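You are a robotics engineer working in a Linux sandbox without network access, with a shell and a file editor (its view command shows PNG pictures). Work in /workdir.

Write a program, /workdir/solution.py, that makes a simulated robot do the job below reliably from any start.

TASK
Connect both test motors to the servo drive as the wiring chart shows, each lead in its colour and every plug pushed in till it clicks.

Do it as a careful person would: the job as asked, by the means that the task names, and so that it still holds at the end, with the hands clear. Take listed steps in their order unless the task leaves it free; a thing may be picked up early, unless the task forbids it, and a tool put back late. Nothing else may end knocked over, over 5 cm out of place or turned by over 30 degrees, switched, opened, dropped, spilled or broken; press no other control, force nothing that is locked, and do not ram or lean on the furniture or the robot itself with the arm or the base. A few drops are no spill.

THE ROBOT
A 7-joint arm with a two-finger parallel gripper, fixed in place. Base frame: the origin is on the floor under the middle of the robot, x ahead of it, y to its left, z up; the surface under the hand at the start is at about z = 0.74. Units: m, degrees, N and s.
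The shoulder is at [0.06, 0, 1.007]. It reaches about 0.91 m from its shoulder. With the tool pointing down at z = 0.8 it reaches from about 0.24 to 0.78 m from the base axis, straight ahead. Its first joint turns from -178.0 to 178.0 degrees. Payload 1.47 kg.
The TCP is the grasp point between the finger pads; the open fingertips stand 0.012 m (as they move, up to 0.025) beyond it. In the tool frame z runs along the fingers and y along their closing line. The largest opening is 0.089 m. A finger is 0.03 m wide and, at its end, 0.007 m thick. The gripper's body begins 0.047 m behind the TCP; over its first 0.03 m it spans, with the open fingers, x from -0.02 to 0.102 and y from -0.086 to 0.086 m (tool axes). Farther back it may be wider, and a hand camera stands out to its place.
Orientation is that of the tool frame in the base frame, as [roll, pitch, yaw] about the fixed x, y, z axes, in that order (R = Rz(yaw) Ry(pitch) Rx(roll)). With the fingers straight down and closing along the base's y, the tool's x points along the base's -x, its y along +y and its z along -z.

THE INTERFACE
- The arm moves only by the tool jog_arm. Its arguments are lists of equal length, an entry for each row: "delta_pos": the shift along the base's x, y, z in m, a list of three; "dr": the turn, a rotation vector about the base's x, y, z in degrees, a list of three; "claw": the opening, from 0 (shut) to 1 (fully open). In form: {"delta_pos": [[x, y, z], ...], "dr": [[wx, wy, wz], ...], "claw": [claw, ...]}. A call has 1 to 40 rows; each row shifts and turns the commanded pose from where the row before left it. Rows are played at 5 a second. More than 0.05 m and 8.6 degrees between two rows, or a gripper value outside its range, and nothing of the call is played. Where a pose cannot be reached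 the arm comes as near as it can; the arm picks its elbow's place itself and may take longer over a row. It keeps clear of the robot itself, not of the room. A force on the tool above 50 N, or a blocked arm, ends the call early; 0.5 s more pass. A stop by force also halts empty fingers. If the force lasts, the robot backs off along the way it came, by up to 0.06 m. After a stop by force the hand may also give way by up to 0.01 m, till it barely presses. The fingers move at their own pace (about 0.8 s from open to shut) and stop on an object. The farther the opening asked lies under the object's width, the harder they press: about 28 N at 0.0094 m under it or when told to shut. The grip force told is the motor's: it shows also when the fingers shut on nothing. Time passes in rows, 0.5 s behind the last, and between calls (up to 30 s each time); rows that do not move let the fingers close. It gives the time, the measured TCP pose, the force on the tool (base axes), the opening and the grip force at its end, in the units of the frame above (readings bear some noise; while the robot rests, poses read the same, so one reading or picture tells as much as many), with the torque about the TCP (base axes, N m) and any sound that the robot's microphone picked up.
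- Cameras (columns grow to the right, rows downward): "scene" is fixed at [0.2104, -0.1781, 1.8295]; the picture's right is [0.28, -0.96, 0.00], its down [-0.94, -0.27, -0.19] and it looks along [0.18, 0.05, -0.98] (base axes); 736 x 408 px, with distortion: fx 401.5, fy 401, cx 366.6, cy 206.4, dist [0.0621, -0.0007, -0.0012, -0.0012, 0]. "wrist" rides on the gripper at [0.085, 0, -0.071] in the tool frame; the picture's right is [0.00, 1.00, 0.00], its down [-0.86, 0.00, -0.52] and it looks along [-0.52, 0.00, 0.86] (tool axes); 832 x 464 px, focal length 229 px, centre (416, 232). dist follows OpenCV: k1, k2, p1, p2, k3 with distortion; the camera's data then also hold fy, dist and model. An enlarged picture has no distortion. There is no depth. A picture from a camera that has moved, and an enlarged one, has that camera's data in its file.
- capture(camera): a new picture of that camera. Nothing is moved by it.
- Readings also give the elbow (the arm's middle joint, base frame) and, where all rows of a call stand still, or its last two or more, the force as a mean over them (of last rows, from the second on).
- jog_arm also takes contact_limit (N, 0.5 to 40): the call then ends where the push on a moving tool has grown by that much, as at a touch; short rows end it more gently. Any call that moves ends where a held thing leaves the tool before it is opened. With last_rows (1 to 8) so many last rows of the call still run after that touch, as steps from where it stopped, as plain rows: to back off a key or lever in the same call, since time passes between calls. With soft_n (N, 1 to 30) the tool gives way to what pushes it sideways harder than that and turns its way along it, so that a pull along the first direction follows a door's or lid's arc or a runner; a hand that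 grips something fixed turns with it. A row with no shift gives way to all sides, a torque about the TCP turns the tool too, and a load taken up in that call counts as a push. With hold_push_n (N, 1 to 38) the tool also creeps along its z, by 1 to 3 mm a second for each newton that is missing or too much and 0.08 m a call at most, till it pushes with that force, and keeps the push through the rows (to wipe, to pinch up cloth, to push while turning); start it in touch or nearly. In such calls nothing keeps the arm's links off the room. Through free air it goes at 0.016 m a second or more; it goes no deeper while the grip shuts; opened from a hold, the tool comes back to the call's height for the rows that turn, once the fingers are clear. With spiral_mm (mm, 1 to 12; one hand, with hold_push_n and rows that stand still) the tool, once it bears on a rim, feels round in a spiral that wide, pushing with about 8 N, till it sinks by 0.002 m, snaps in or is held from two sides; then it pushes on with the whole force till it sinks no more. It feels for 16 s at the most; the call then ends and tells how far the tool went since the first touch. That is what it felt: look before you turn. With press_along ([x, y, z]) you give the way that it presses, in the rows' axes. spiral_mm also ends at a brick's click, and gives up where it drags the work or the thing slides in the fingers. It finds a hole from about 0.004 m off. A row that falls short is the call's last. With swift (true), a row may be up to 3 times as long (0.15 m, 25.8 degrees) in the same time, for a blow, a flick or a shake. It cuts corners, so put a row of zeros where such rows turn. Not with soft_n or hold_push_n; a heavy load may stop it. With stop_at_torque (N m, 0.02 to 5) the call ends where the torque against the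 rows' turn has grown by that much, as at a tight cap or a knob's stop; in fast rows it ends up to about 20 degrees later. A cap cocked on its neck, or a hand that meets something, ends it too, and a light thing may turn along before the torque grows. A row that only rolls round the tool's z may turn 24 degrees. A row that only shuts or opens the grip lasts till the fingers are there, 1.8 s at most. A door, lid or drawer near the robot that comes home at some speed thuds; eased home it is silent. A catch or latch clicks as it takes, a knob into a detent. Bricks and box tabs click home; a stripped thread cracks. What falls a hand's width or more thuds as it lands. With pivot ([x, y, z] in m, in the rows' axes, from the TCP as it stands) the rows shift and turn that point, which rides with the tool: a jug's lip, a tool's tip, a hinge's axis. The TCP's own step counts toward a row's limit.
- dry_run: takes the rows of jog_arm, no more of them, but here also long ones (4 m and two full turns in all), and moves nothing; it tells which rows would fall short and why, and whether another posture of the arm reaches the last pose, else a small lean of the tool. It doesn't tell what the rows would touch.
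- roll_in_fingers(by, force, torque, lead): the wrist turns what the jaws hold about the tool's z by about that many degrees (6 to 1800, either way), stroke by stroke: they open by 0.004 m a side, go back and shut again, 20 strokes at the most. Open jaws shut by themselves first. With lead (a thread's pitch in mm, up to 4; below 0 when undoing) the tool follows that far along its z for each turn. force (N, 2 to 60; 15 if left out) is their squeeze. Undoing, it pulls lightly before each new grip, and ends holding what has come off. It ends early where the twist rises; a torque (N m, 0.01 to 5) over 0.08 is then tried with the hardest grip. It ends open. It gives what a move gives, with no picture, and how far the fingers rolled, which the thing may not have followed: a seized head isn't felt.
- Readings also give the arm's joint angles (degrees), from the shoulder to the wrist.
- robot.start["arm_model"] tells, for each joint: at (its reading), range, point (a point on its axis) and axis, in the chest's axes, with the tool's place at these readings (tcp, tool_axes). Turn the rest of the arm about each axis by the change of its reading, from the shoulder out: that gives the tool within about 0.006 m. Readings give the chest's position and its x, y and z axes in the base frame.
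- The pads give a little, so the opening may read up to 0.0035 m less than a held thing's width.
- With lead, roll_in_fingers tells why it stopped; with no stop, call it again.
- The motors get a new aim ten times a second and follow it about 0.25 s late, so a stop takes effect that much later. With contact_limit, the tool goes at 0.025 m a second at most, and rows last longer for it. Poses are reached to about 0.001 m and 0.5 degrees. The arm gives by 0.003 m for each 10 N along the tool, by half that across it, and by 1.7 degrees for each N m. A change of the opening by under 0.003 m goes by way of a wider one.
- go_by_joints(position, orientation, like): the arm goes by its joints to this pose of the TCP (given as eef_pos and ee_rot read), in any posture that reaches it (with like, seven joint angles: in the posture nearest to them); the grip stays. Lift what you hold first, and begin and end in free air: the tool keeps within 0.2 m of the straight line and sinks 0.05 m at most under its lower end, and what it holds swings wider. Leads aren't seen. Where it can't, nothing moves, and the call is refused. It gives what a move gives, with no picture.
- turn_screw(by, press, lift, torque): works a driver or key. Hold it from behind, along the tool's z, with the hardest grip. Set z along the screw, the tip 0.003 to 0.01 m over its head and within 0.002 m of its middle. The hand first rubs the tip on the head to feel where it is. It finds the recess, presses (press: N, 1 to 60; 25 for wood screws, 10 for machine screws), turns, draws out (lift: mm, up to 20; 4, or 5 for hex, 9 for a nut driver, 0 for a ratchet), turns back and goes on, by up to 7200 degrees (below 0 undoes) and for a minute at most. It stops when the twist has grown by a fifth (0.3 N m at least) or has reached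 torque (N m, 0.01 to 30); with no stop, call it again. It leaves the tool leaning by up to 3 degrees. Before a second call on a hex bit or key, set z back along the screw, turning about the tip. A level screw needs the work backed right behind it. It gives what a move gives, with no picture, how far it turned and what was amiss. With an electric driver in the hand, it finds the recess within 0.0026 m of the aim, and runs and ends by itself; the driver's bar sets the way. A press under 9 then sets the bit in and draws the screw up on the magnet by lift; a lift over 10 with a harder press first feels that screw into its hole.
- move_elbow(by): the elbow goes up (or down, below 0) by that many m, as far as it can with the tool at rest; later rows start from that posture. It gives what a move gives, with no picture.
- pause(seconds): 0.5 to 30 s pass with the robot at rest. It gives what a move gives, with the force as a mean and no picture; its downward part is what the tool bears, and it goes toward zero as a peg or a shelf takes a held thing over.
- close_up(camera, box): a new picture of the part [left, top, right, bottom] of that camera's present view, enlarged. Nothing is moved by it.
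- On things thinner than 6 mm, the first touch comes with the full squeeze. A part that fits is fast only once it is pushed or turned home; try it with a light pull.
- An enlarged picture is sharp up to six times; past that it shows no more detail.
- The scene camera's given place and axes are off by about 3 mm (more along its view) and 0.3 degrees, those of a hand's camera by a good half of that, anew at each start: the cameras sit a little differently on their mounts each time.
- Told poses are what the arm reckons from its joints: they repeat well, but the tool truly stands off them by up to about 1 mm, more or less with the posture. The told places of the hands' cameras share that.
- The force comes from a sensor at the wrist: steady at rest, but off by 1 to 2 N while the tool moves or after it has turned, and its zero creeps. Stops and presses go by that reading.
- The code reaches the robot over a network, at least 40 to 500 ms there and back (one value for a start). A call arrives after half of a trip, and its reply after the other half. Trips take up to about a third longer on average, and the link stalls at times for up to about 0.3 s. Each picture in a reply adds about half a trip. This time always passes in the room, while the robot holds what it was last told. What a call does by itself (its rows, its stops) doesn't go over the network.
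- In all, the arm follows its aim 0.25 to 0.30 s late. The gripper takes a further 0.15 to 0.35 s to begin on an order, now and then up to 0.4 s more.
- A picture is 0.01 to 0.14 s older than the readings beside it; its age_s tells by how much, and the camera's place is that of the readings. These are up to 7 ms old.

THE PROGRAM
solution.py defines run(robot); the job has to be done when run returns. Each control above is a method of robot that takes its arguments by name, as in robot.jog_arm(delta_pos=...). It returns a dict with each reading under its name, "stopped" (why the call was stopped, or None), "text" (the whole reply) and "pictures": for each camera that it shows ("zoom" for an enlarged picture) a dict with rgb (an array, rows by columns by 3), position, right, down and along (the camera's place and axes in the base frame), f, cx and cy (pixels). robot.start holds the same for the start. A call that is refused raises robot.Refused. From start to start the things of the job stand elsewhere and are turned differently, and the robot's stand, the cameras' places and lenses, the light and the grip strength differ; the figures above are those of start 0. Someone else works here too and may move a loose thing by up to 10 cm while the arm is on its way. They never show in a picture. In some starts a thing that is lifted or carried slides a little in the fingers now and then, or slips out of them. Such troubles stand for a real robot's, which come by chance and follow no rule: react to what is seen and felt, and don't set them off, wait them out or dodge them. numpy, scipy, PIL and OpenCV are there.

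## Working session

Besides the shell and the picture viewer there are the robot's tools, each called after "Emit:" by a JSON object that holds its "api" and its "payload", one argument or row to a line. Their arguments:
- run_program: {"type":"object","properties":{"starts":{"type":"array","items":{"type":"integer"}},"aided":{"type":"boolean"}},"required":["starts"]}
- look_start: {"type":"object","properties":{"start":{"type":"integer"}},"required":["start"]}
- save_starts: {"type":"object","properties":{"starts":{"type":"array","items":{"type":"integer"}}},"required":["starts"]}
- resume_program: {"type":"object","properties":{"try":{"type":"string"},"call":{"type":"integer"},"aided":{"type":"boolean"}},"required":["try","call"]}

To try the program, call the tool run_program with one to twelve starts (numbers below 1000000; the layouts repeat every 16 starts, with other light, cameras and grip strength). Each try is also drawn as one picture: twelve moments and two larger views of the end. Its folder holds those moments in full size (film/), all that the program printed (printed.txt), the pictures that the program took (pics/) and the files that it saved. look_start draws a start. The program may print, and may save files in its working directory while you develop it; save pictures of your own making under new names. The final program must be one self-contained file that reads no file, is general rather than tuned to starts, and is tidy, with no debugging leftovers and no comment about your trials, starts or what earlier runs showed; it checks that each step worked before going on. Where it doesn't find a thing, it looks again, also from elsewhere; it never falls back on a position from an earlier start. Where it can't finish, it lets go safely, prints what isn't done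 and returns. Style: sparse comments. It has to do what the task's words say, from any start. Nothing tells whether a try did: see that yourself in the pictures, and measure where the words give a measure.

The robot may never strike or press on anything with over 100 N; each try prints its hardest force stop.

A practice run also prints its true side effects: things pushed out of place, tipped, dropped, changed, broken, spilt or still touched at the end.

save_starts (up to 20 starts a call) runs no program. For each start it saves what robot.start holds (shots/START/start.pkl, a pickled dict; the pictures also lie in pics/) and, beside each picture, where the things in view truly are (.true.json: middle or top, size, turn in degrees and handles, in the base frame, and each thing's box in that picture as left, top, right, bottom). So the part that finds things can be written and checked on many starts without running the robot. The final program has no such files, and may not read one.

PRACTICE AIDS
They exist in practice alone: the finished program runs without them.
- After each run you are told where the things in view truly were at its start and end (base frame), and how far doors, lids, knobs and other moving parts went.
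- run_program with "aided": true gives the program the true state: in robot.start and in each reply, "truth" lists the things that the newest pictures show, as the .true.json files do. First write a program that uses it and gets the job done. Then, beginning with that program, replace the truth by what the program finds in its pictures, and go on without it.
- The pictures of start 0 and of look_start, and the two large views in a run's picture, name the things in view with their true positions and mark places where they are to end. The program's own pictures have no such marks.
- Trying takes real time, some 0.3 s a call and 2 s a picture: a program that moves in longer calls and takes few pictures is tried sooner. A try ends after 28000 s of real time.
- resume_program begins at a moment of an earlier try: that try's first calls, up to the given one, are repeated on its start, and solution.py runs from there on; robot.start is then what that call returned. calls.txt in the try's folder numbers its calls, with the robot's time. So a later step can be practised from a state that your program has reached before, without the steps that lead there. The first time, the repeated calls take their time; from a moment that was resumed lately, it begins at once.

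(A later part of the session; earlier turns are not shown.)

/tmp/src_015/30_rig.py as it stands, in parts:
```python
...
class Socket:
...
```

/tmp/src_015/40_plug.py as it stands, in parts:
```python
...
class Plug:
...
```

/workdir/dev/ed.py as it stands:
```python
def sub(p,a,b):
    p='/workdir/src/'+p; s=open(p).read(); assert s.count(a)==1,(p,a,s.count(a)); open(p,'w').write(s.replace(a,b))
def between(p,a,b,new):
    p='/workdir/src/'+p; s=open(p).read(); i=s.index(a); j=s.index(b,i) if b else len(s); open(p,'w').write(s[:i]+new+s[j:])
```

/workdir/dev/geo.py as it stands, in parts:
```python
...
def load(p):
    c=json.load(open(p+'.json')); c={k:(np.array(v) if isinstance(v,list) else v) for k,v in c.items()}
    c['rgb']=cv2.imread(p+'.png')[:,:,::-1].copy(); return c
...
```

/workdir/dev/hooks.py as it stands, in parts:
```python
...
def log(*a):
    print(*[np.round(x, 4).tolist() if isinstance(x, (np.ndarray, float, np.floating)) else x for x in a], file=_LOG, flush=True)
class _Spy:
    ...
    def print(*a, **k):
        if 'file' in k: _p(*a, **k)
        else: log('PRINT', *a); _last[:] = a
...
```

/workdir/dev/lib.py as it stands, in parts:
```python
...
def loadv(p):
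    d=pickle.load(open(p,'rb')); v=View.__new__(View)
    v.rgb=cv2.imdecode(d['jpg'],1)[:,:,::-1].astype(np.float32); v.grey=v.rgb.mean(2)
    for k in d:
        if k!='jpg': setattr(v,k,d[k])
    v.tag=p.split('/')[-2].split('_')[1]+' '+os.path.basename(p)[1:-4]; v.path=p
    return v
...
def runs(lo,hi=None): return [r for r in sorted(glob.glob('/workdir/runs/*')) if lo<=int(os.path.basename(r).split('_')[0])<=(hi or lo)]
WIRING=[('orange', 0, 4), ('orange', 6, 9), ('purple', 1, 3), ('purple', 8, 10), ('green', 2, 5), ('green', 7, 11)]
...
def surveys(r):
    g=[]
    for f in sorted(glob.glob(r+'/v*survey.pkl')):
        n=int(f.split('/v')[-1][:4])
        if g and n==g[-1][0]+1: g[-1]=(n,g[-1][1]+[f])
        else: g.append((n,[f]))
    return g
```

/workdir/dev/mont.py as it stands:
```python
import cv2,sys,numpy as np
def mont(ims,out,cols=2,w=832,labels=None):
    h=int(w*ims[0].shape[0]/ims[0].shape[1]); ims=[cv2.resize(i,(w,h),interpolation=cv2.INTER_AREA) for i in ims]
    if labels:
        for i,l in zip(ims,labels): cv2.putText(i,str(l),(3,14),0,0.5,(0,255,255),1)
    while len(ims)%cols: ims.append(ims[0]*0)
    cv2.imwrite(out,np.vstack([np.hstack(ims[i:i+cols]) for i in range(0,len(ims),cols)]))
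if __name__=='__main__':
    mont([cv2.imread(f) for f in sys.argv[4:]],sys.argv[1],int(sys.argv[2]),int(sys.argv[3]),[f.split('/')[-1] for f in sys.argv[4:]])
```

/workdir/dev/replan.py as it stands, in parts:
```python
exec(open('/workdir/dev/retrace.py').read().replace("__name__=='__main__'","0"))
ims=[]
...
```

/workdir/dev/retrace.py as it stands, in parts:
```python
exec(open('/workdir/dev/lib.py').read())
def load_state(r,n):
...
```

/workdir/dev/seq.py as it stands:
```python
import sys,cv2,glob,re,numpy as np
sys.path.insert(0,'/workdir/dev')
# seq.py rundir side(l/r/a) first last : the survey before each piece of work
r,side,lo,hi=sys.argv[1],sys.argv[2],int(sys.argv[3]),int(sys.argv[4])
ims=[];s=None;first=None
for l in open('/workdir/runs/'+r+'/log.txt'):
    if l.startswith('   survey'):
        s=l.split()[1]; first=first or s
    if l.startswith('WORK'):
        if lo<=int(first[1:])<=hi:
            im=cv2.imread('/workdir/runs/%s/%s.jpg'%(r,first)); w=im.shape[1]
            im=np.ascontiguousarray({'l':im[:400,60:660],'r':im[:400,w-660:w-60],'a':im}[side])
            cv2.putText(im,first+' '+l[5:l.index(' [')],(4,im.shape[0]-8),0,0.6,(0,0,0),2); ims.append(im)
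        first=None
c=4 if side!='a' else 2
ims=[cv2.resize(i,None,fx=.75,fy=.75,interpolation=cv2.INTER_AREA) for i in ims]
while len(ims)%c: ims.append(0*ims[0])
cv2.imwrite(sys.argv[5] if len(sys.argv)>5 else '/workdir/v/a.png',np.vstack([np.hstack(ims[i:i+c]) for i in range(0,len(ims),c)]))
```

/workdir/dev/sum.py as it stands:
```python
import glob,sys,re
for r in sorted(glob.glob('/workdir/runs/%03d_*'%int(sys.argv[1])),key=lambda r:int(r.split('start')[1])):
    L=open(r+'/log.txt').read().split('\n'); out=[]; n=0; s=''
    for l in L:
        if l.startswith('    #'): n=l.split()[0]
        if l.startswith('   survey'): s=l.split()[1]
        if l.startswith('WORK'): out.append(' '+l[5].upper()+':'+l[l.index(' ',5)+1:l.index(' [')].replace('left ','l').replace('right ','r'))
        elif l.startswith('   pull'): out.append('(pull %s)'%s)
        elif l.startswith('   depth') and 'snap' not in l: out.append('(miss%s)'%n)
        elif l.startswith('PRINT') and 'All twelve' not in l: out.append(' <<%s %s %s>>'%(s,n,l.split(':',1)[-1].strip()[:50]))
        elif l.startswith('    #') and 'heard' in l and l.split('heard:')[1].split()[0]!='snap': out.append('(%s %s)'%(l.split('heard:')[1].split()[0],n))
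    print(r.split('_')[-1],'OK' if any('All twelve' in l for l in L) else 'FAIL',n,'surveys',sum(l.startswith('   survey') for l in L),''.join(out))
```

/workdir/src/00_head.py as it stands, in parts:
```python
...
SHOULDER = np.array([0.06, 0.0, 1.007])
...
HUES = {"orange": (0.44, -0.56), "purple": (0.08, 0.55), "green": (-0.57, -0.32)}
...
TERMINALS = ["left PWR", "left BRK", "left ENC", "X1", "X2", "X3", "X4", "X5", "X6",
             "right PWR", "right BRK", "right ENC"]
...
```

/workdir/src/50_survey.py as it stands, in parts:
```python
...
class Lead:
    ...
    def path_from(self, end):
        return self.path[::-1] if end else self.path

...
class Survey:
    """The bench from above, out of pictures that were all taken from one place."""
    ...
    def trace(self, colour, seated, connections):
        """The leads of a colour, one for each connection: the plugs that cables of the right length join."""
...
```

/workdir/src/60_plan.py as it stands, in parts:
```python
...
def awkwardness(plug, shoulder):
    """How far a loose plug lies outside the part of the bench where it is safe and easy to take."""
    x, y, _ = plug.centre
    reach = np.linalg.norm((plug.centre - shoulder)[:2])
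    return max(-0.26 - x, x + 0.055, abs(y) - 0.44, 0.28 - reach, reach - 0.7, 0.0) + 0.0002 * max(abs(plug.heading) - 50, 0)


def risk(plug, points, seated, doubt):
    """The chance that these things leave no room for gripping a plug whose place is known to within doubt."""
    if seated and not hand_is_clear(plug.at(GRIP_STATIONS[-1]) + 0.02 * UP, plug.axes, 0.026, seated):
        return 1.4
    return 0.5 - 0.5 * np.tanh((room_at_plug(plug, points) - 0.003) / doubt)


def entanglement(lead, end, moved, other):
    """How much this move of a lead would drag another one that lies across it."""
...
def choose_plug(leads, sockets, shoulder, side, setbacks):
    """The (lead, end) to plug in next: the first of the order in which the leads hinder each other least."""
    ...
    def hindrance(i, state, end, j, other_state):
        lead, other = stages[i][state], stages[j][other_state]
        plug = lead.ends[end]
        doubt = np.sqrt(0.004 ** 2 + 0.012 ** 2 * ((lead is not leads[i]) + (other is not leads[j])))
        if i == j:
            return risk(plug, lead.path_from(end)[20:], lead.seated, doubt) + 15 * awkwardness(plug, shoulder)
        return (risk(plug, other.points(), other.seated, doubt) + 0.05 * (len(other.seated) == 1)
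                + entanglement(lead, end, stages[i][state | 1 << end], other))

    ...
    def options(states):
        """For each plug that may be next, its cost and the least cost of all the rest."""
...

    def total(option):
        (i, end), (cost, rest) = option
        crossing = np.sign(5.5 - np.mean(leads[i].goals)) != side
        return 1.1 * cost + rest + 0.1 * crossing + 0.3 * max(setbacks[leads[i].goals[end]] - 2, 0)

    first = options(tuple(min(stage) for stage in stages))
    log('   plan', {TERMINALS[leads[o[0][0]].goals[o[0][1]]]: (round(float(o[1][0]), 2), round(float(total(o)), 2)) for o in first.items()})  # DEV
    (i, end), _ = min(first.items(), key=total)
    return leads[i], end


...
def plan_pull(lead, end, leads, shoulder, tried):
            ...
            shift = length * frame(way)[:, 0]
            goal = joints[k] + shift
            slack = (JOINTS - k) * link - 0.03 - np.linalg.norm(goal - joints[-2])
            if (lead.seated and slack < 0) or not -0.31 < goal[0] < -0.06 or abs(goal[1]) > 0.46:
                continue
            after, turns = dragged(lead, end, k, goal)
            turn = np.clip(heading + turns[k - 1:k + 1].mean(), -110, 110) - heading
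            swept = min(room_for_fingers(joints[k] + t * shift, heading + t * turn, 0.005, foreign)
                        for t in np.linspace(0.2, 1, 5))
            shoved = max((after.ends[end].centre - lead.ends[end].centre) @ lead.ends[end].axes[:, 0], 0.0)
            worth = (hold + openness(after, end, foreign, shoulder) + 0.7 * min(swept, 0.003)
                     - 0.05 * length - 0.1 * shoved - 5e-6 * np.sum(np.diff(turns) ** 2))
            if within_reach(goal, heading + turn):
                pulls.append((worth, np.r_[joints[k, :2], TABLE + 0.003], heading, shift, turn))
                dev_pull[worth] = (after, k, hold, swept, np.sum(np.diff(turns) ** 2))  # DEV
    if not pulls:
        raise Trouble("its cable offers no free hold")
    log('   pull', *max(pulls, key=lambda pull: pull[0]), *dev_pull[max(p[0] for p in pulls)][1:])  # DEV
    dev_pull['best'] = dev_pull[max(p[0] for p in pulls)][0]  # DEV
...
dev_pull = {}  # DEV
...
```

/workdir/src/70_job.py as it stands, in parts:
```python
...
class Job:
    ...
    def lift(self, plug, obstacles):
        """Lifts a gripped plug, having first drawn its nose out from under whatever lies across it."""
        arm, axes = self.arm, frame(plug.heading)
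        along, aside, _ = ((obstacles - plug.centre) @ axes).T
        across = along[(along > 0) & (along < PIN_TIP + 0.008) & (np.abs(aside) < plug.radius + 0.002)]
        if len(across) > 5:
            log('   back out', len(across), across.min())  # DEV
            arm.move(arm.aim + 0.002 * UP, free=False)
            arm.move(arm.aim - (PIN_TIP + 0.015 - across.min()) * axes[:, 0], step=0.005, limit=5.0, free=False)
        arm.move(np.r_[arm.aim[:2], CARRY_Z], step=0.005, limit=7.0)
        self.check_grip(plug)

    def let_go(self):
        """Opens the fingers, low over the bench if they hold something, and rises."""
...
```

View /workdir/v/a.png

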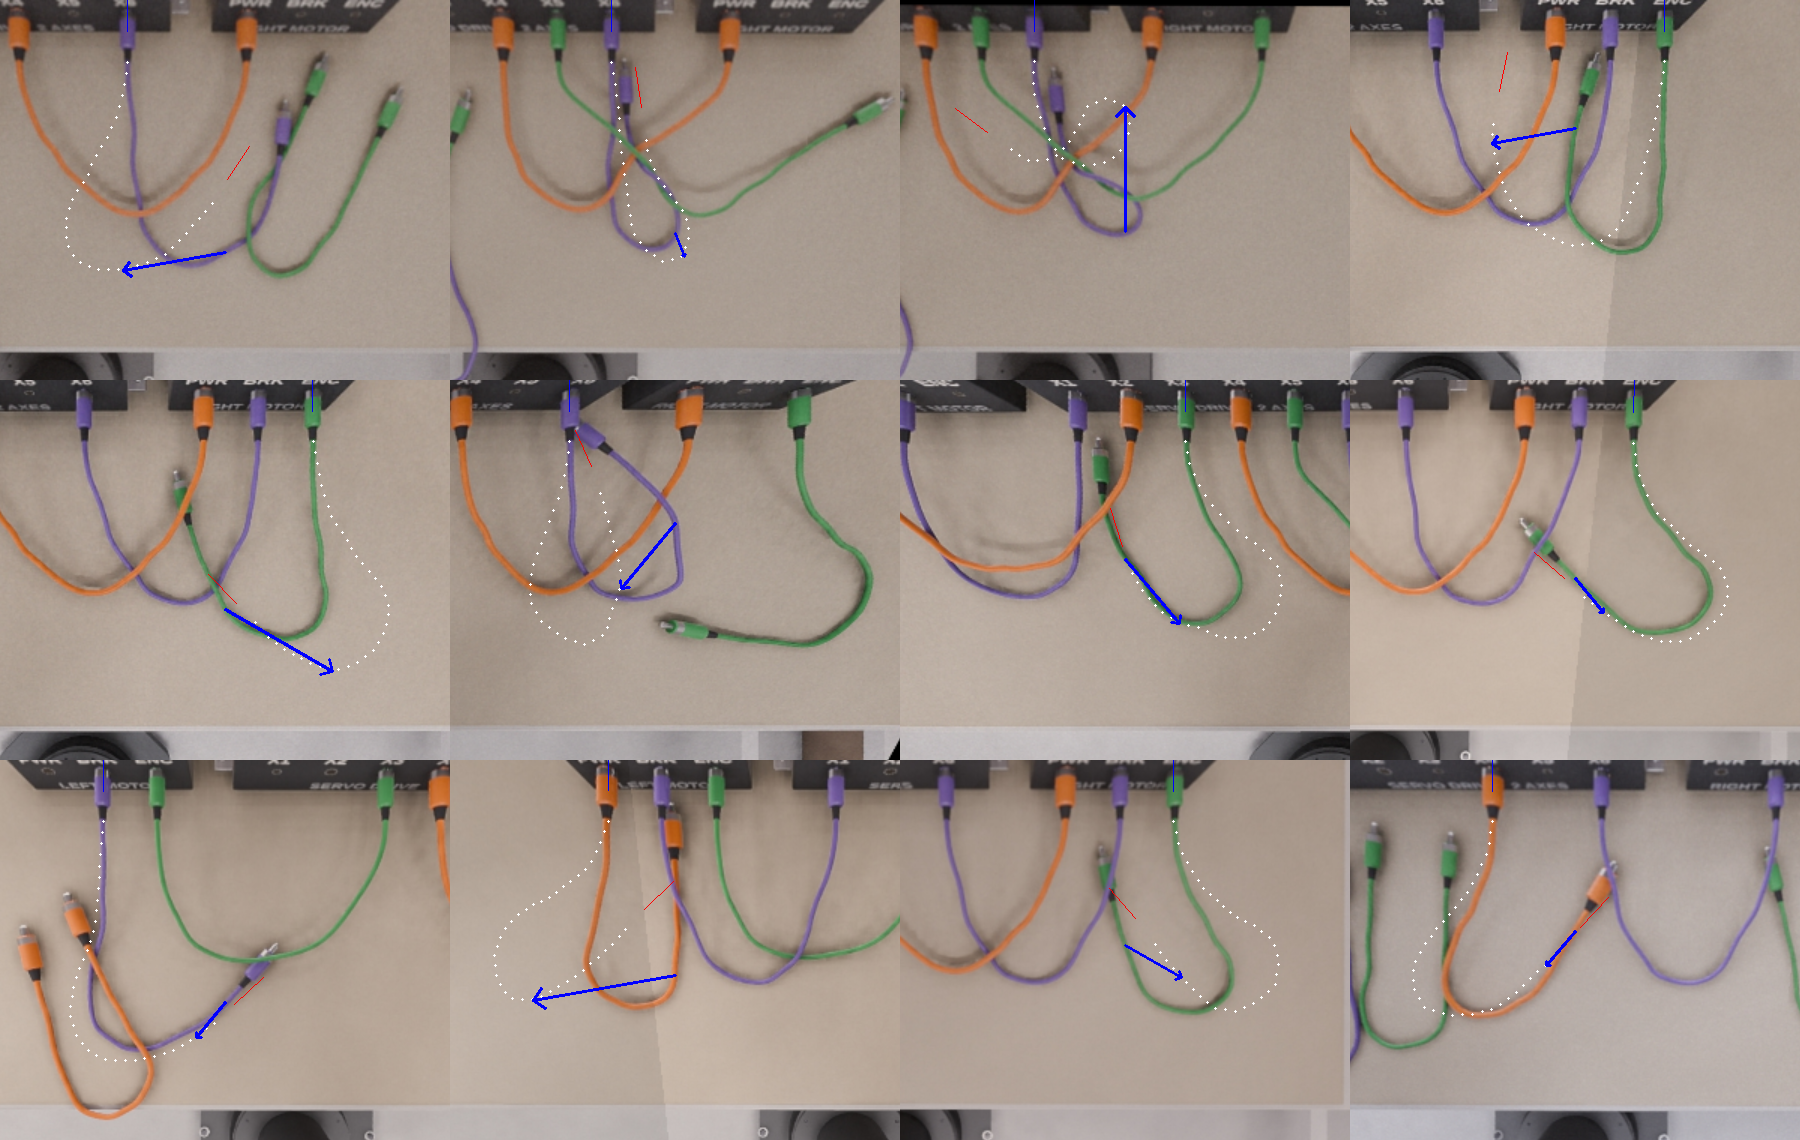

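```bash
cd /workdir && cat > /tmp/e.py <<'EOF'
exec(open('/workdir/dev/ed.py').read())
sub('60_plan.py','+ 0.7 * min(swept, 0.003)','+ 2.0 * min(swept, 0.003)')
sub('60_plan.py','''for t in np.linspace(0.2, 1, 5))''','''for t in np.linspace(0.125, 1, 8))''')
sub('60_plan.py','''    (i, end), _ = min(first.items(), key=total)
''','''    dev_pull['dp'] = (options, hindrance, stages)  # DEV
    (i, end), _ = min(first.items(), key=total)
''')
EOF
python3 /tmp/e.py; cat > dev/first.py <<'EOF'
exec(open('/workdir/dev/lib.py').read())
import os
if not os.path.exists('/workdir/dev/first.pkl'):
    F={}
    for r in runs(9,15):
        k=int(r.split('start')[1])%16
        sv=surveys(r)
        if not sv: continue
        V=[loadv(f) for f in sv[0][1]]; S=Survey(V)
        leads=[l for c in HUES for l in S.trace(c,[],[w[1:] for w in WIRING if w[0]==c])]
        F[k]=([([(e.colour,e.centre,e.heading) for e in l.ends],l.path,l.goals,l.doubt,l.on_top) for l in leads],V[0].turn.T@(SHOULDER-V[0].origin))
    pickle.dump(F,open('/workdir/dev/first.pkl','wb'))
F={k:([Lead([Plug(*e) for e in l[0]],*l[1:]) for l in L],sh) for k,(L,sh) in pickle.load(open('/workdir/dev/first.pkl','rb')).items()}
SOCK=[Socket(np.array([0,y,.782]),0.0,False) for y in (.335,.285,.235,.125,.075,.025,-.025,-.075,-.125,-.235,-.285,-.335)]
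if __name__=='__main__':
  for k in sorted(F):
    leads,sh=F[k]; choose_plug(leads,SOCK,sh,-1,Counter()); options,hind,stages=dev_pull['dp']
    st=(0,)*6; out=[]; tot=0
    while options(st):
        (i,e),(c,rest)=min(options(st).items(),key=lambda o:sum(o[1])); l=stages[i][st[i]]
        ent=sum(entanglement(l,e,stages[i][st[i]|1<<e],stages[j][st[j]]) for j in range(6) if j!=i); aw=15*awkwardness(l.ends[e],sh)
        nm=TERMINALS[l.goals[e]].replace('left ','l').replace('right ','r'); tot+=c
        out.append(nm+('(%s)'%' '.join('%s%.1f'%x for x in (('r',c-ent-aw),('e',ent),('a',aw)) if x[1]>.1) if c>.15 else ''))
        st=st[:i]+(st[i]|1<<e,)+st[i+1:]
    print(k,'%.1f'%tot,*out)
EOF
python3 dev/first.py
```

```text
0 2.8 rPWR X4(e0.2) X6(r0.2) rBRK(r0.4) X3 lENC(r0.2) lPWR X2(r0.2 a0.3) X1 lBRK(r0.8 e0.1) X5 rENC
1 3.1 X6 rBRK rPWR(r0.4 e0.3) X4 lBRK X1 lENC X3 X2 lPWR(r1.4 e0.1) X5(r0.3) rENC(e0.1)
2 4.3 lENC X3(e0.3) X1(r0.6) lBRK(r0.7) X4 rPWR X6(r0.7 e0.3) X5 rBRK(r0.6 e0.4) rENC X2(r0.2) lPWR(e0.1)
3 2.1 X6 rBRK rPWR X4 X3 lBRK lENC(r0.7) X1 X2 lPWR(r0.2 e0.1) X5(r0.7) rENC
4 3.1 rBRK(e0.3) X6(e0.4) rPWR(r0.2) X4 X3 lENC X2 lPWR(r0.2) lBRK(r0.1) X1(r0.6 e0.1) X5(r0.6 e0.1) rENC()
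5 3.3 lBRK lENC X3(e0.1 a0.1) X1(r0.1 e0.3) rENC X5(r0.2 e0.4) rBRK(r0.3) X6(r0.2) rPWR(r0.5) X4 X2(r0.3) lPWR(r0.1 e0.1)
6 3.0 rBRK X6 rPWR X4 X3 lBRK(e0.6) lENC(e0.2) X1(r0.9 e0.5) rENC X5 X2 lPWR(e0.2)
7 3.1 rBRK X6 rPWR X4 X3 lENC(r0.4 e0.2 a0.2) X1 lPWR X2(r0.3) lBRK(r0.3 e0.3) rENC(a0.2) X5(r0.8)
8 2.1 X6 rBRK rPWR X4 X3(e0.3) X1(r0.4) lBRK(e0.2) lENC(a0.2) X2 lPWR(r0.4 e0.1) X5 rENC
9 2.3 lBRK X1(e0.2) lENC(r0.3) X3 X6(e0.4) rBRK rPWR(r0.3) X4 X2 lPWR(r0.2 e0.2) rENC X5(r0.6)
11 1.8 rPWR X4(e0.1 a0.2) X1 lBRK lENC X3 X6(r0.3) rBRK(r0.6) X2 lPWR(e0.2) X5 rENC
15 2.1 rBRK X6 X1(e0.3) lBRK(r0.2) rPWR X3 lENC(r0.6) X4 X2(r0.4) lPWR(e0.1) X5 rENC
```

```bash
cd /workdir && cat > /tmp/e.py <<'EOF'
exec(open('/workdir/dev/ed.py').read())
sub('60_plan.py','''        if i == j:
            return risk(plug, lead.path_from(end)[20:], lead.seated, doubt) + 15 * awkwardness(plug, shoulder)
        return (risk(plug,''','''        # A plug is the harder to draw free the nearer it lies to the rig, above all if its other end is fixed.
        harm = np.interp(plug.centre[0], (-0.15, -0.06), (0.5, 1.0 + 0.5 * len(lead.seated)))
        if i == j:
            return harm * risk(plug, lead.path_from(end)[20:], lead.seated, doubt) + 15 * awkwardness(plug, shoulder)
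        return (harm * risk(plug,''')
sub('70_job.py','''limit=5.0, free=False)
        self.let_go()
''','''limit=5.0, free=False)
''')
EOF
python3 /tmp/e.py; dev/build.sh; sed -i "s/elif l.startswith('PRINT') and 'All twelve' not in l/elif l.startswith(('   snag','   back out')): out.append('(%s %s)'%(l.split()[0],n))\n        elif l.startswith('PRINT') and 'All twelve' not in l and 'into the open' not in l/" dev/sum.py
```

```text
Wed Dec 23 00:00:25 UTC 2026
```

Emit:
{"api": "run_program", "payload": {
  "starts": [34,20,38,33,37,23],
  "aided": true
}}

```text
start 34: the program ran to its end; ended at 768 s after 424 calls; force stops 0; side effects: none; picture: runs/016_start34/film.png
truly, at the start (base frame, m): purple brake lead middle [0.306, -0.044, 0.743]; purple plug middle [0.405, 0.031, 0.746], turned -72.0 degrees; purple plug middle [0.431, -0.045, 0.746], turned -72.0 degrees; orange power lead middle [0.284, 0.186, 0.744]; orange plug middle [0.399, 0.231, 0.748], turned -88.0 degrees; orange plug middle [0.402, 0.151, 0.748], turned -88.0 degrees; green encoder lead middle [0.409, -0.002, 0.747]; green plug middle [0.529, -0.007, 0.746], turned -109.0 degrees; green plug middle [0.503, -0.083, 0.746], turned -109.0 degrees; orange power lead middle [0.364, -0.235, 0.744]; orange plug middle [0.459, -0.156, 0.748], turned -69.0 degrees; orange plug middle [0.488, -0.231, 0.748], turned -69.0 degrees; green encoder lead middle [0.416, -0.413, 0.744]; green plug middle [0.54, -0.423, 0.746], turned -113.0 degrees; green plug middle [0.508, -0.497, 0.746], turned -115.0 degrees; purple brake lead middle [0.327, -0.364, 0.743]
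truly, at the end (base frame, m): purple brake lead middle [0.462, 0.092, 0.762]; purple plug middle [0.573, 0.172, 0.782], turned -90.0 degrees; purple plug middle [0.573, 0.012, 0.782], turned -90.0 degrees; orange power lead middle [0.476, 0.093, 0.77]; orange plug middle [0.573, 0.222, 0.782], turned -90.0 degrees; orange plug middle [0.573, -0.038, 0.782], turned -91.0 degrees; green encoder lead middle [0.468, 0.02, 0.763]; green plug middle [0.573, 0.122, 0.782], turned -90.0 degrees; green plug middle [0.573, -0.088, 0.782], turned -90.0 degrees; orange power lead middle [0.467, -0.241, 0.762]; orange plug middle [0.573, -0.138, 0.782], turned -89.0 degrees; orange plug middle [0.573, -0.347, 0.782], turned -92.0 degrees; green encoder lead middle [0.475, -0.321, 0.767]; green plug middle [0.572, -0.189, 0.782], turned -87.0 degrees; green plug middle [0.573, -0.448, 0.782], turned -90.0 degrees; purple brake lead middle [0.46, -0.318, 0.767]
All twelve plugs have clicked in as the chart shows.

start 20: the program ran to its end; ended at 2308 s after 1202 calls; force stops 0; side effects: none; picture: runs/016_start20/film.png
truly, at the start (base frame, m): purple brake lead middle [0.125, 0.609, 0.749]; purple plug middle [0.232, 0.668, 0.746], turned -81.0 degrees; purple plug middle [0.245, 0.589, 0.746], turned -81.0 degrees; orange power lead middle [0.113, 0.429, 0.744]; orange plug middle [0.115, 0.552, 0.748], turned -20.0 degrees; orange plug middle [0.19, 0.525, 0.748], turned -20.0 degrees; green encoder lead middle [0.238, 0.47, 0.743]; green plug middle [0.333, 0.558, 0.746], turned -74.0 degrees; green plug middle [0.354, 0.481, 0.746], turned -74.0 degrees; orange power lead middle [0.376, 0.334, 0.744]; orange plug middle [0.421, 0.449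, 0.748], turned -40.0 degrees; orange plug middle [0.482, 0.397, 0.748], turned -40.0 degrees; green encoder lead middle [0.487, 0.169, 0.745]; green plug middle [0.597, 0.227, 0.746], turned -80.0 degrees; green plug middle [0.609, 0.148, 0.746], turned -80.0 degrees; purple brake lead middle [0.444, 0.198, 0.744]
truly, at the end (base frame, m): purple brake lead middle [0.226, 0.569, 0.765]; purple plug middle [0.248, 0.704, 0.782], turned -45.0 degrees; purple plug middle [0.361, 0.591, 0.782], turned -45.0 degrees; orange power lead middle [0.322, 0.418, 0.757]; orange plug middle [0.18, 0.453, 0.749], turned 49.0 degrees; orange plug middle [0.397, 0.555, 0.782], turned -43.0 degrees; green encoder lead middle [0.289, 0.515, 0.761]; green plug middle [0.283, 0.669, 0.782], turned -45.0 degrees; green plug middle [0.431, 0.52, 0.782], turned -46.0 degrees; orange power lead middle [0.466, 0.336, 0.766]; orange plug middle [0.467, 0.485, 0.782], turned -44.0 degrees; orange plug middle [0.615, 0.336, 0.782], turned -46.0 degrees; green encoder lead middle [0.525, 0.288, 0.771]; green plug middle [0.502, 0.449, 0.782], turned -45.0 degrees; green plug middle [0.686, 0.266, 0.782], turned -45.0 degrees; purple brake lead middle [0.517, 0.278, 0.762]
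Not plugged in: left PWR.

start 38: the program ran to its end; ended at 788 s after 388 calls; force stops 0; side effects: none; picture: runs/016_start38/film.png
truly, at the start (base frame, m): purple brake lead middle [0.329, 0.221, 0.743]; purple plug middle [0.451, 0.199, 0.746], turned -119.0 degrees; purple plug middle [0.412, 0.129, 0.746], turned -119.0 degrees; orange power lead middle [0.321, 0.285, 0.746]; orange plug middle [0.424, 0.353, 0.748], turned -74.0 degrees; orange plug middle [0.443, 0.278, 0.749], turned -76.0 degrees; green encoder lead middle [0.405, 0.09, 0.748]; green plug middle [0.516, 0.133, 0.746], turned -83.0 degrees; green plug middle [0.525, 0.053, 0.746], turned -83.0 degrees; orange power lead middle [0.403, -0.014, 0.744]; orange plug middle [0.525, -0.035, 0.748], turned -118.0 degrees; orange plug middle [0.487, -0.105, 0.748], turned -118.0 degrees; green encoder lead middle [0.356, -0.422, 0.743]; green plug middle [0.44, -0.33, 0.746], turned -61.0 degrees; green plug middle [0.478, -0.4, 0.746], turned -61.0 degrees; purple brake lead middle [0.397, -0.277, 0.743]
truly, at the end (base frame, m): purple brake lead middle [0.461, 0.192, 0.767]; purple plug middle [0.573, 0.272, 0.782], turned -90.0 degrees; purple plug middle [0.573, 0.112, 0.782], turned -90.0 degrees; orange power lead middle [0.476, 0.193, 0.767]; orange plug middle [0.573, 0.322, 0.782], turned -89.0 degrees; orange plug middle [0.573, 0.063, 0.782], turned -91.0 degrees; green encoder lead middle [0.469, 0.123, 0.764]; green plug middle [0.573, 0.222, 0.782], turned -90.0 degrees; green plug middle [0.573, 0.012, 0.782], turned -90.0 degrees; orange power lead middle [0.467, -0.142, 0.766]; orange plug middle [0.573, -0.038, 0.782], turned -89.0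 degrees; orange plug middle [0.573, -0.248, 0.782], turned -91.0 degrees; green encoder lead middle [0.475, -0.218, 0.771]; green plug middle [0.573, -0.088, 0.782], turned -89.0 degrees; green plug middle [0.573, -0.348, 0.782], turned -90.0 degrees; purple brake lead middle [0.462, -0.212, 0.762]
All twelve plugs have clicked in as the chart shows.

start 33: the program ran to its end; ended at 752 s after 365 calls; force stops 0; side effects: none; picture: runs/016_start33/film.png
truly, at the start (base frame, m): purple brake lead middle [0.093, 0.535, 0.743]; purple plug middle [0.193, 0.609, 0.746], turned -73.0 degrees; purple plug middle [0.217, 0.532, 0.746], turned -73.0 degrees; orange power lead middle [0.005, 0.651, 0.744]; orange plug middle [0.108, 0.719, 0.748], turned -76.0 degrees; orange plug middle [0.128, 0.641, 0.748], turned -76.0 degrees; green encoder lead middle [0.239, 0.356, 0.744]; green plug middle [0.3, 0.467, 0.746], turned -48.0 degrees; green plug middle [0.354, 0.4, 0.747], turned -49.0 degrees; orange power lead middle [0.296, 0.321, 0.745]; orange plug middle [0.402, 0.387, 0.748], turned -77.0 degrees; orange plug middle [0.418, 0.309, 0.748], turned -77.0 degrees; green encoder lead middle [0.445, 0.076, 0.743]; green plug middle [0.521, 0.175, 0.746], turned -55.0 degrees; green plug middle [0.564, 0.108, 0.746], turned -57.0 degrees; purple brake lead middle [0.484, 0.176, 0.744]
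truly, at the end (base frame, m): purple brake lead middle [0.192, 0.532, 0.762]; purple plug middle [0.212, 0.668, 0.782], turned -44.0 degrees; purple plug middle [0.325, 0.556, 0.782], turned -45.0 degrees; orange power lead middle [0.199, 0.544, 0.77]; orange plug middle [0.177, 0.704, 0.782], turned -45.0 degrees; orange plug middle [0.361, 0.52, 0.782], turned -46.0 degrees; green encoder lead middle [0.247, 0.486, 0.765]; green plug middle [0.248, 0.633, 0.782], turned -45.0 degrees; green plug middle [0.396, 0.485, 0.782], turned -45.0 degrees; orange power lead middle [0.43, 0.301, 0.765]; orange plug middle [0.432, 0.449, 0.782], turned -45.0 degrees; orange plug middle [0.58, 0.301, 0.782], turned -46.0 degrees; green encoder lead middle [0.49, 0.253, 0.769]; green plug middle [0.467, 0.414, 0.782], turned -44.0 degrees; green plug middle [0.651, 0.23, 0.782], turned -46.0 degrees; purple brake lead middle [0.48, 0.244, 0.763]
All twelve plugs have clicked in as the chart shows.

start 37: the program ran to its end; ended at 496 s after 308 calls; force stops 0; side effects: none; picture: runs/016_start37/film.png
truly, at the start (base frame, m): purple brake lead middle [0.203, 0.445, 0.743]; purple plug middle [0.275, 0.548, 0.746], turned -53.0 degrees; purple plug middle [0.321, 0.483, 0.746], turned -56.0 degrees; orange power lead middle [0.13, 0.504, 0.746]; orange plug middle [0.165, 0.623, 0.748], turned -34.0 degrees; orange plug middle [0.23, 0.575, 0.748], turned -37.0 degrees; green encoder lead middle [0.336, 0.319, 0.743]; green plug middle [0.347, 0.442, 0.746], turned -24.0 degrees; green plug middle [0.42, 0.41, 0.746], turned -24.0 degrees; orange power lead middle [0.384, 0.174, 0.744]; orange plug middle [0.402, 0.296, 0.748], turned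 -28.0 degrees; orange plug middle [0.473, 0.259, 0.748], turned -27.0 degrees; green encoder lead middle [0.505, 0.058, 0.745]; green plug middle [0.549, 0.173, 0.746], turned -40.0 degrees; green plug middle [0.612, 0.123, 0.746], turned -40.0 degrees; purple brake lead middle [0.48, 0.108, 0.743]
truly, at the end (base frame, m): purple brake lead middle [0.26, 0.464, 0.762]; purple plug middle [0.283, 0.598, 0.782], turned -45.0 degrees; purple plug middle [0.396, 0.485, 0.782], turned -45.0 degrees; orange power lead middle [0.27, 0.473, 0.771]; orange plug middle [0.248, 0.633, 0.782], turned -44.0 degrees; orange plug middle [0.431, 0.45, 0.782], turned -46.0 degrees; green encoder lead middle [0.319, 0.412, 0.763]; green plug middle [0.318, 0.562, 0.781], turned -45.0 degrees; green plug middle [0.467, 0.414, 0.782], turned -45.0 degrees; orange power lead middle [0.501, 0.229, 0.768]; orange plug middle [0.502, 0.379, 0.782], turned -45.0 degrees; orange plug middle [0.651, 0.23, 0.782], turned -45.0 degrees; green encoder lead middle [0.561, 0.182, 0.769]; green plug middle [0.538, 0.343, 0.782], turned -44.0 degrees; green plug middle [0.721, 0.16, 0.782], turned -45.0 degrees; purple brake lead middle [0.552, 0.172, 0.762]
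All twelve plugs have clicked in as the chart shows.

start 23: the program ran to its end; ended at 654 s after 380 calls; force stops 0; side effects: none; picture: runs/016_start23/film.png
truly, at the start (base frame, m): purple brake lead middle [0.411, -0.003, 0.744]; purple plug middle [0.52, 0.043, 0.746], turned -88.0 degrees; purple plug middle [0.537, -0.031, 0.746], turned -88.0 degrees; orange power lead middle [0.397, 0.215, 0.744]; orange plug middle [0.516, 0.245, 0.748], turned -95.0 degrees; orange plug middle [0.51, 0.166, 0.748], turned -95.0 degrees; green encoder lead middle [0.42, -0.024, 0.743]; green plug middle [0.544, -0.001, 0.746], turned -99.0 degrees; green plug middle [0.528, -0.079, 0.746], turned -96.0 degrees; orange power lead middle [0.407, -0.124, 0.744]; orange plug middle [0.53, -0.132, 0.748], turned -113.0 degrees; orange plug middle [0.499, -0.206, 0.748], turned -113.0 degrees; green encoder lead middle [0.424, -0.534, 0.743]; green plug middle [0.516, -0.45, 0.746], turned -66.0 degrees; green plug middle [0.548, -0.523, 0.746], turned -66.0 degrees; purple brake lead middle [0.309, -0.239, 0.743]
truly, at the end (base frame, m): purple brake lead middle [0.466, 0.071, 0.764]; purple plug middle [0.573, 0.172, 0.782], turned -89.0 degrees; purple plug middle [0.573, 0.012, 0.782], turned -90.0 degrees; orange power lead middle [0.475, 0.094, 0.771]; orange plug middle [0.573, 0.222, 0.782], turned -89.0 degrees; orange plug middle [0.573, -0.037, 0.782], turned -92.0 degrees; green encoder lead middle [0.47, 0.033, 0.764]; green plug middle [0.573, 0.122, 0.782], turned -90.0 degrees; green plug middle [0.573, -0.088, 0.782], turned -91.0 degrees; orange power lead middle [0.467, -0.242, 0.765]; orange plug middle [0.573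, -0.138, 0.782], turned -90.0 degrees; orange plug middle [0.573, -0.347, 0.782], turned -91.0 degrees; green encoder lead middle [0.475, -0.318, 0.77]; green plug middle [0.573, -0.188, 0.782], turned -90.0 degrees; green plug middle [0.573, -0.447, 0.782], turned -91.0 degrees; purple brake lead middle [0.462, -0.318, 0.762]
All twelve plugs have clicked in as the chart shows.
```

```bash
cd /workdir; python3 dev/sum.py 16
```

```text
start20 FAIL #1202 surveys 61  P:rBRK O:X4 O:rPWR P:X6 G:X5(pull s0116) G:X5(pull s0141) G:X3 G:lENC O:X2 P:lBRK P:X1(pull s0252) P:X1(back #285) O:lPWR(pull s0300) O:lPWR <<s0335 #359 the wrist cannot turn it to the socket in one go.>> O:lPWR <<s0367 #391 the wrist cannot turn it to the socket in one go.>> G:X5(pull s0394) G:rENC G:X5(pull s0445) O:lPWR(pull s0475) G:X5 O:lPWR(snag #556) <<s0532 #558 the wrist cannot turn it to the socket in one go.>> O:lPWR(snag #590) <<s0566 #592 the wrist cannot turn it to the socket in one go.>> O:lPWR(snag #624) <<s0600 #626 the wrist cannot turn it to the socket in one go.>> O:lPWR(pull s0634) O:lPWR(snag #693) <<s0669 #695 the wrist cannot turn it to the socket in one go.>> O:lPWR(snag #727) <<s0703 #729 the wrist cannot turn it to the socket in one go.>> O:lPWR <<s0737 #761 the wrist cannot turn it to the socket in one go.>> O:lPWR(pull s0769) O:lPWR(snag #828) <<s0804 #830 the wrist cannot turn it to the socket in one go.>> O:lPWR(snag #862) <<s0838 #864 the wrist cannot turn it to the socket in one go.>> O:lPWR(snag #896) <<s0872 #898 the wrist cannot turn it to the socket in one go.>> O:lPWR(pull s0906) O:lPWR <<s0938 #962 the wrist cannot turn it to the socket in one go.>> O:lPWR(snag #996) <<s0972 #998 the wrist cannot turn it to the socket in one go.>> O:lPWR(snag #1030) <<s1006 #1032 the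 wrist cannot turn it to the socket in one go.>> O:lPWR(pull s1040) O:lPWR <<s1072 #1096 the wrist cannot turn it to the socket in one go.>> O:lPWR(snag #1130) <<s1106 #1132 the wrist cannot turn it to the socket in one go.>> O:lPWR(snag #1164) <<s1140 #1166 the wrist cannot turn it to the socket in one go.>> O:lPWR(pull s1174) <<s1174 #1202 left PWR.>>
start23 OK #380 surveys 18  P:rBRK P:X6 <<s0058 #65 the fingers met something on their way down.>> P:X6(back #83) O:rPWR O:X4 G:rENC G:X3 G:lENC O:lPWR P:X1 O:X2 P:lBRK G:X5(pull s0297) G:X5(pull s0322) G:X5(back #356)
start33 OK #365 surveys 15  P:X6 P:rBRK O:rPWR(back #84) P:lBRK P:X1 G:lENC G:X3(pull s0162) O:X4 G:rENC G:X5(back #244) G:X3(back #269) O:X2 O:lPWR <<s0305 #327 the wrist cannot turn it to the socket in one go.>> O:lPWR
start34 OK #424 surveys 17  G:lENC G:X3 P:X1(back #82) P:lBRK O:X4 O:rPWR P:X6 <<s0163 #170 the fingers met something on their way down.>> P:X6 <<s0179 #186 the fingers met something on their way down.>> G:X5 G:rENC <<s0216 #240 the wrist cannot turn it to the socket in one go.>> O:X2(back #251) O:lPWR G:rENC P:X6(pull s0311) P:rBRK(back #346) P:X6(pull s0361) P:X6
start37 OK #308 surveys 14  G:rENC G:X5 P:rBRK P:X6 G:X3 G:lENC O:X2 O:lPWR P:lBRK P:X1 O:rPWR O:X4
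start38 OK #388 surveys 16  O:lPWR G:X3 O:X2 G:lENC P:X1(pull s0116) P:X1(back #151) P:lBRK(pull s0166) P:rBRK P:X6 P:lBRK O:rPWR O:X4 G:rENC G:X5(pull s0330) G:X5(back #364)
```

```bash
cd /workdir; cat > dev/f.sh <<'EOF'
awk -v a="#$2 " -v b="#$3 " 'index($0,a){p=1} p{print} index($0,b){exit}' /workdir/runs/$1/log.txt | grep -v ' look ' | cut -c1-${4:-170}; echo
EOF
bash dev/f.sh 016_start20 336 353 230; bash dev/f.sh 016_start20 567 592 200; python3 dev/seq.py 016_start20 l 160 570 v/1.png; python3 dev/seq.py 016_start20 r 90 170 v/2.png; python3 -c "
import cv2,numpy as np
cv2.imwrite('v/a.png',np.vstack([cv2.imread('v/%d.png'%i) for i in (1,2)]))"
```

```text
    #336 jog t 571.1 [0.3635, 0.3054, 1.0074] F [-0.2, 0.4, 0.2] w 0.0884 J [-43, 14, 92, 108, -8, 82, -146] 
    #337 go_ t 578.9 [0.3645, 0.3045, 1.0073] F [-0.3, 0.3, 0.0] w 0.0884 J [138, 37, -111, 117, 35, 80, 168] 
    #338 jog t 581.3 [0.3647, 0.3039, 1.0071] F [0.0, 0.1, -0.2] w 0.0884 J [148, 26, -114, 118, 24, 74, 109] 
    #339 jog t 584.8 [0.0859, 0.5476, 0.8905] F [0.1, 0.1, 0.0] w 0.0252 J [141, 37, -65, 103, 37, 65, 107] 
    #341 jog t 586.9 [0.1445, 0.488, 0.8795] F [0.0, 0.2, -0.2] w 0.0252 J [146, 31, -73, 116, 35, 58, 100] 
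    #342 jog t 587.9 [0.1453, 0.4882, 0.8352] F [0.1, 0.2, 0.0] w 0.0252 J [141, 34, -66, 118, 40, 53, 97] 
   examine [-0.2435, 0.2117, 0.7474] 89.0 -2.1 score 0.85 err mm [0.5, 0.2, -0.6] yaw -0.1 tilt 90
   room -0.006 0.0286 True [0.2506, 0.0, 0.9681]
   room -0.003 0.0316 True [0.2506, 0.0, 0.9681]
   room -0.01 0.0246 True [0.2506, 0.0, 0.9681]
   room -0.014 0.0206 True [0.2506, 0.0, 0.9681]
    #344 jog t 589.4 [0.1446, 0.4873, 0.8354] F [-0.3, 0.3, 0.3] w 0.0252 J [137, 25, -64, 125, 52, 46, 85] 
    #345 jog t 592.8 [0.1455, 0.4864, 0.7694] F [0.0, 0.1, -0.1] w 0.0252 J [128, 33, -52, 125, 63, 42, 76] 6.0
    #346 jog t 594.2 [0.1454, 0.4862, 0.7694] F [-0.1, 0.1, 0.0] w 0.0165 J [128, 33, -52, 125, 63, 42, 76] 
    #347 jog t 597.2 [0.1449, 0.4865, 0.826] F [0.1, 0.2, -0.4] w 0.0165 J [135, 26, -61, 126, 53, 45, 84] 7.0
    #348 dry would fall short: row 2, 3, 4 (row 2: joint 7 at its end (1 is at the shoulder); short by 0.018 m and 7.0 degrees; another posture of the arm reaches the last pose)
    #349 dry would fall short: row 2, 3 (row 2: the arm would meet the robot's body; short by 0.002 m and 9.0 degrees; another posture of the arm reaches the last pose)
    #350 dry every row is in reach
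    #351 jog t 599.9 [0.1669, 0.4887, 0.8257] F [0.1, 0.0, -0.7] w 0.0168 J [150, 36, -73, 130, 62, 37, 138] 10.0
    #352 jog t 603.2 [0.1673, 0.4888, 0.7696] F [0.0, 0.5, 0.5] w 0.0168 J [141, 41, -61, 128, 73, 33, 131] 6.0 stopped in row 12: the force on the tool changed by as much as was asked; the commanded pose now lies on the row's lin
    #353 jog t 604.4 [0.1665, 0.4893, 0.7695] F [0.3, 0.0, -0.1] w 0.0267 J [141, 41, -61, 128, 73, 33, 131] 

    #567 jog t 1033.0 [0.3635, 0.3043, 1.0067] F [-0.4, 0.1, 0.0] w 0.0887 J [-44, 12, 93, 108, -6, 82, -147] 
    #568 go_ t 1039.9 [0.3638, 0.3036, 1.0068] F [-0.3, -0.1, 0.2] w 0.0887 J [139, 37, -111, 117, 35, 80, 168] 
    #569 jog t 1042.3 [0.364, 0.3041, 1.0069] F [0.0, -0.1, 0.1] w 0.0887 J [148, 26, -114, 118, 24, 74, 109] 
    #570 jog t 1044.8 [0.122, 0.5409, 0.8895] F [0.7, 0.3, -0.1] w 0.0252 J [138, 37, -66, 103, 37, 64, 109] 
    #572 jog t 1046.1 [0.1735, 0.474, 0.8799] F [0.1, 0.2, -0.2] w 0.0252 J [144, 29, -75, 118, 34, 58, 102] 
    #573 jog t 1047.3 [0.1747, 0.4744, 0.835] F [0.2, -0.3, 0.1] w 0.0252 J [139, 33, -67, 120, 39, 52, 99] 
   examine [-0.2317, 0.1825, 0.7475] 83.5 -1.3 score 0.85 err mm [1.0, 0.7, -1.5] yaw -0.5 tilt 90
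   room -0.006 0.021 True [0.2506, 0.0, 0.9681]
   room -0.003 0.021 True [0.2506, 0.0, 0.9681]
   room -0.01 0.021 True [0.2506, 0.0, 0.9681]
   room -0.014 0.0205 True [0.2506, 0.0, 0.9681]
    #575 jog t 1048.9 [0.1739, 0.4737, 0.8348] F [0.2, -0.2, 0.1] w 0.0252 J [135, 23, -64, 128, 50, 44, 87] 
    #576 jog t 1052.3 [0.1745, 0.4734, 0.7689] F [-0.1, 0.0, 0.0] w 0.0252 J [125, 32, -53, 127, 64, 40, 77] 6.0
    #577 jog t 1053.7 [0.1744, 0.4734, 0.7691] F [-0.3, 0.0, 0.1] w 0.0171 J [125, 32, -53, 127, 64, 40, 77] 
    #578 jog t 1056.7 [0.1738, 0.4734, 0.8256] F [-0.4, 0.0, -0.4] w 0.0171 J [133, 24, -62, 128, 52, 43, 85] 7.0
    #579 dry would fall short: row 2, 3, 4 (row 2: joint 7 at its end (1 is at the shoulder); short by 0.019 m and 7.0 degrees; another posture of the arm reaches the last pose)
    #580 dry would fall short: row 2, 3 (row 2: the arm would meet the robot's body; short by 0.0 m and 7.0 degrees; another posture of the arm reaches the last pose)
    #581 dry every row is in reach
    #582 jog t 1059.1 [0.174, 0.4676, 0.8258] F [0.1, 0.2, 0.0] w 0.0168 J [152, 32, -74, 134, 59, 34, 140] 10.0
    #583 jog t 1062.4 [0.1744, 0.4675, 0.7693] F [0.0, 0.4, 0.2] w 0.0168 J [141, 36, -60, 132, 70, 29, 132] 6.0 stopped in row 12: the force on the tool changed by as much as was asked; the commanded
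    #584 jog t 1063.9 [0.1739, 0.4667, 0.7693] F [-0.1, 0.1, -0.3] w 0.0273 J [141, 36, -60, 132, 70, 28, 132] 
    #585 jog t 1065.3 [0.1739, 0.4668, 0.7693] F [-0.3, 0.1, -0.2] w 0.0299 J [141, 36, -60, 132, 70, 28, 132] 
    #586 jog t 1067.1 [0.174, 0.4675, 0.7944] F [0.1, 0.1, 0.0] w 0.0299 J [145, 34, -65, 133, 64, 30, 136] 3.5
    #587 jog t 1068.3 [0.1742, 0.4675, 0.7953] F [0.1, 0.2, 0.2] w 0.0499 J [145, 34, -66, 133, 64, 30, 136] 
    #588 jog t 1070.7 [0.1738, 0.4672, 0.8354] F [0.0, 0.2, 0.0] w 0.0499 J [153, 30, -76, 134, 54, 33, 143] 3.5
    #589 jog t 1072.3 [0.1741, 0.4672, 0.8354] F [-0.1, 0.0, -0.1] w 0.0887 J [153, 30, -76, 134, 54, 33, 143] 
    #590 jog t 1077.1 [0.1739, 0.4674, 0.9374] F [-0.1, 0.1, -0.1] w 0.0887 J [175, 25, -103, 130, 36, 45, 156] 3.5 out of reach, approached as far as the arm can: row 21 (row 21: the arm would meet t
   snag [-0.0, 0.1414, -0.1]
    #591 jog t 1078.3 [0.1855, 0.4894, 0.9224] F [0.1, 0.3, 0.2] w 0.0887 J [161, 25, -90, 126, 38, 43, 154] 
    #592 jog t 1080.9 [0.1865, 0.4887, 0.9704] F [-0.1, -0.3, -0.1] w 0.0887 J [168, 26, -100, 122, 35, 51, 155] 3.5
```

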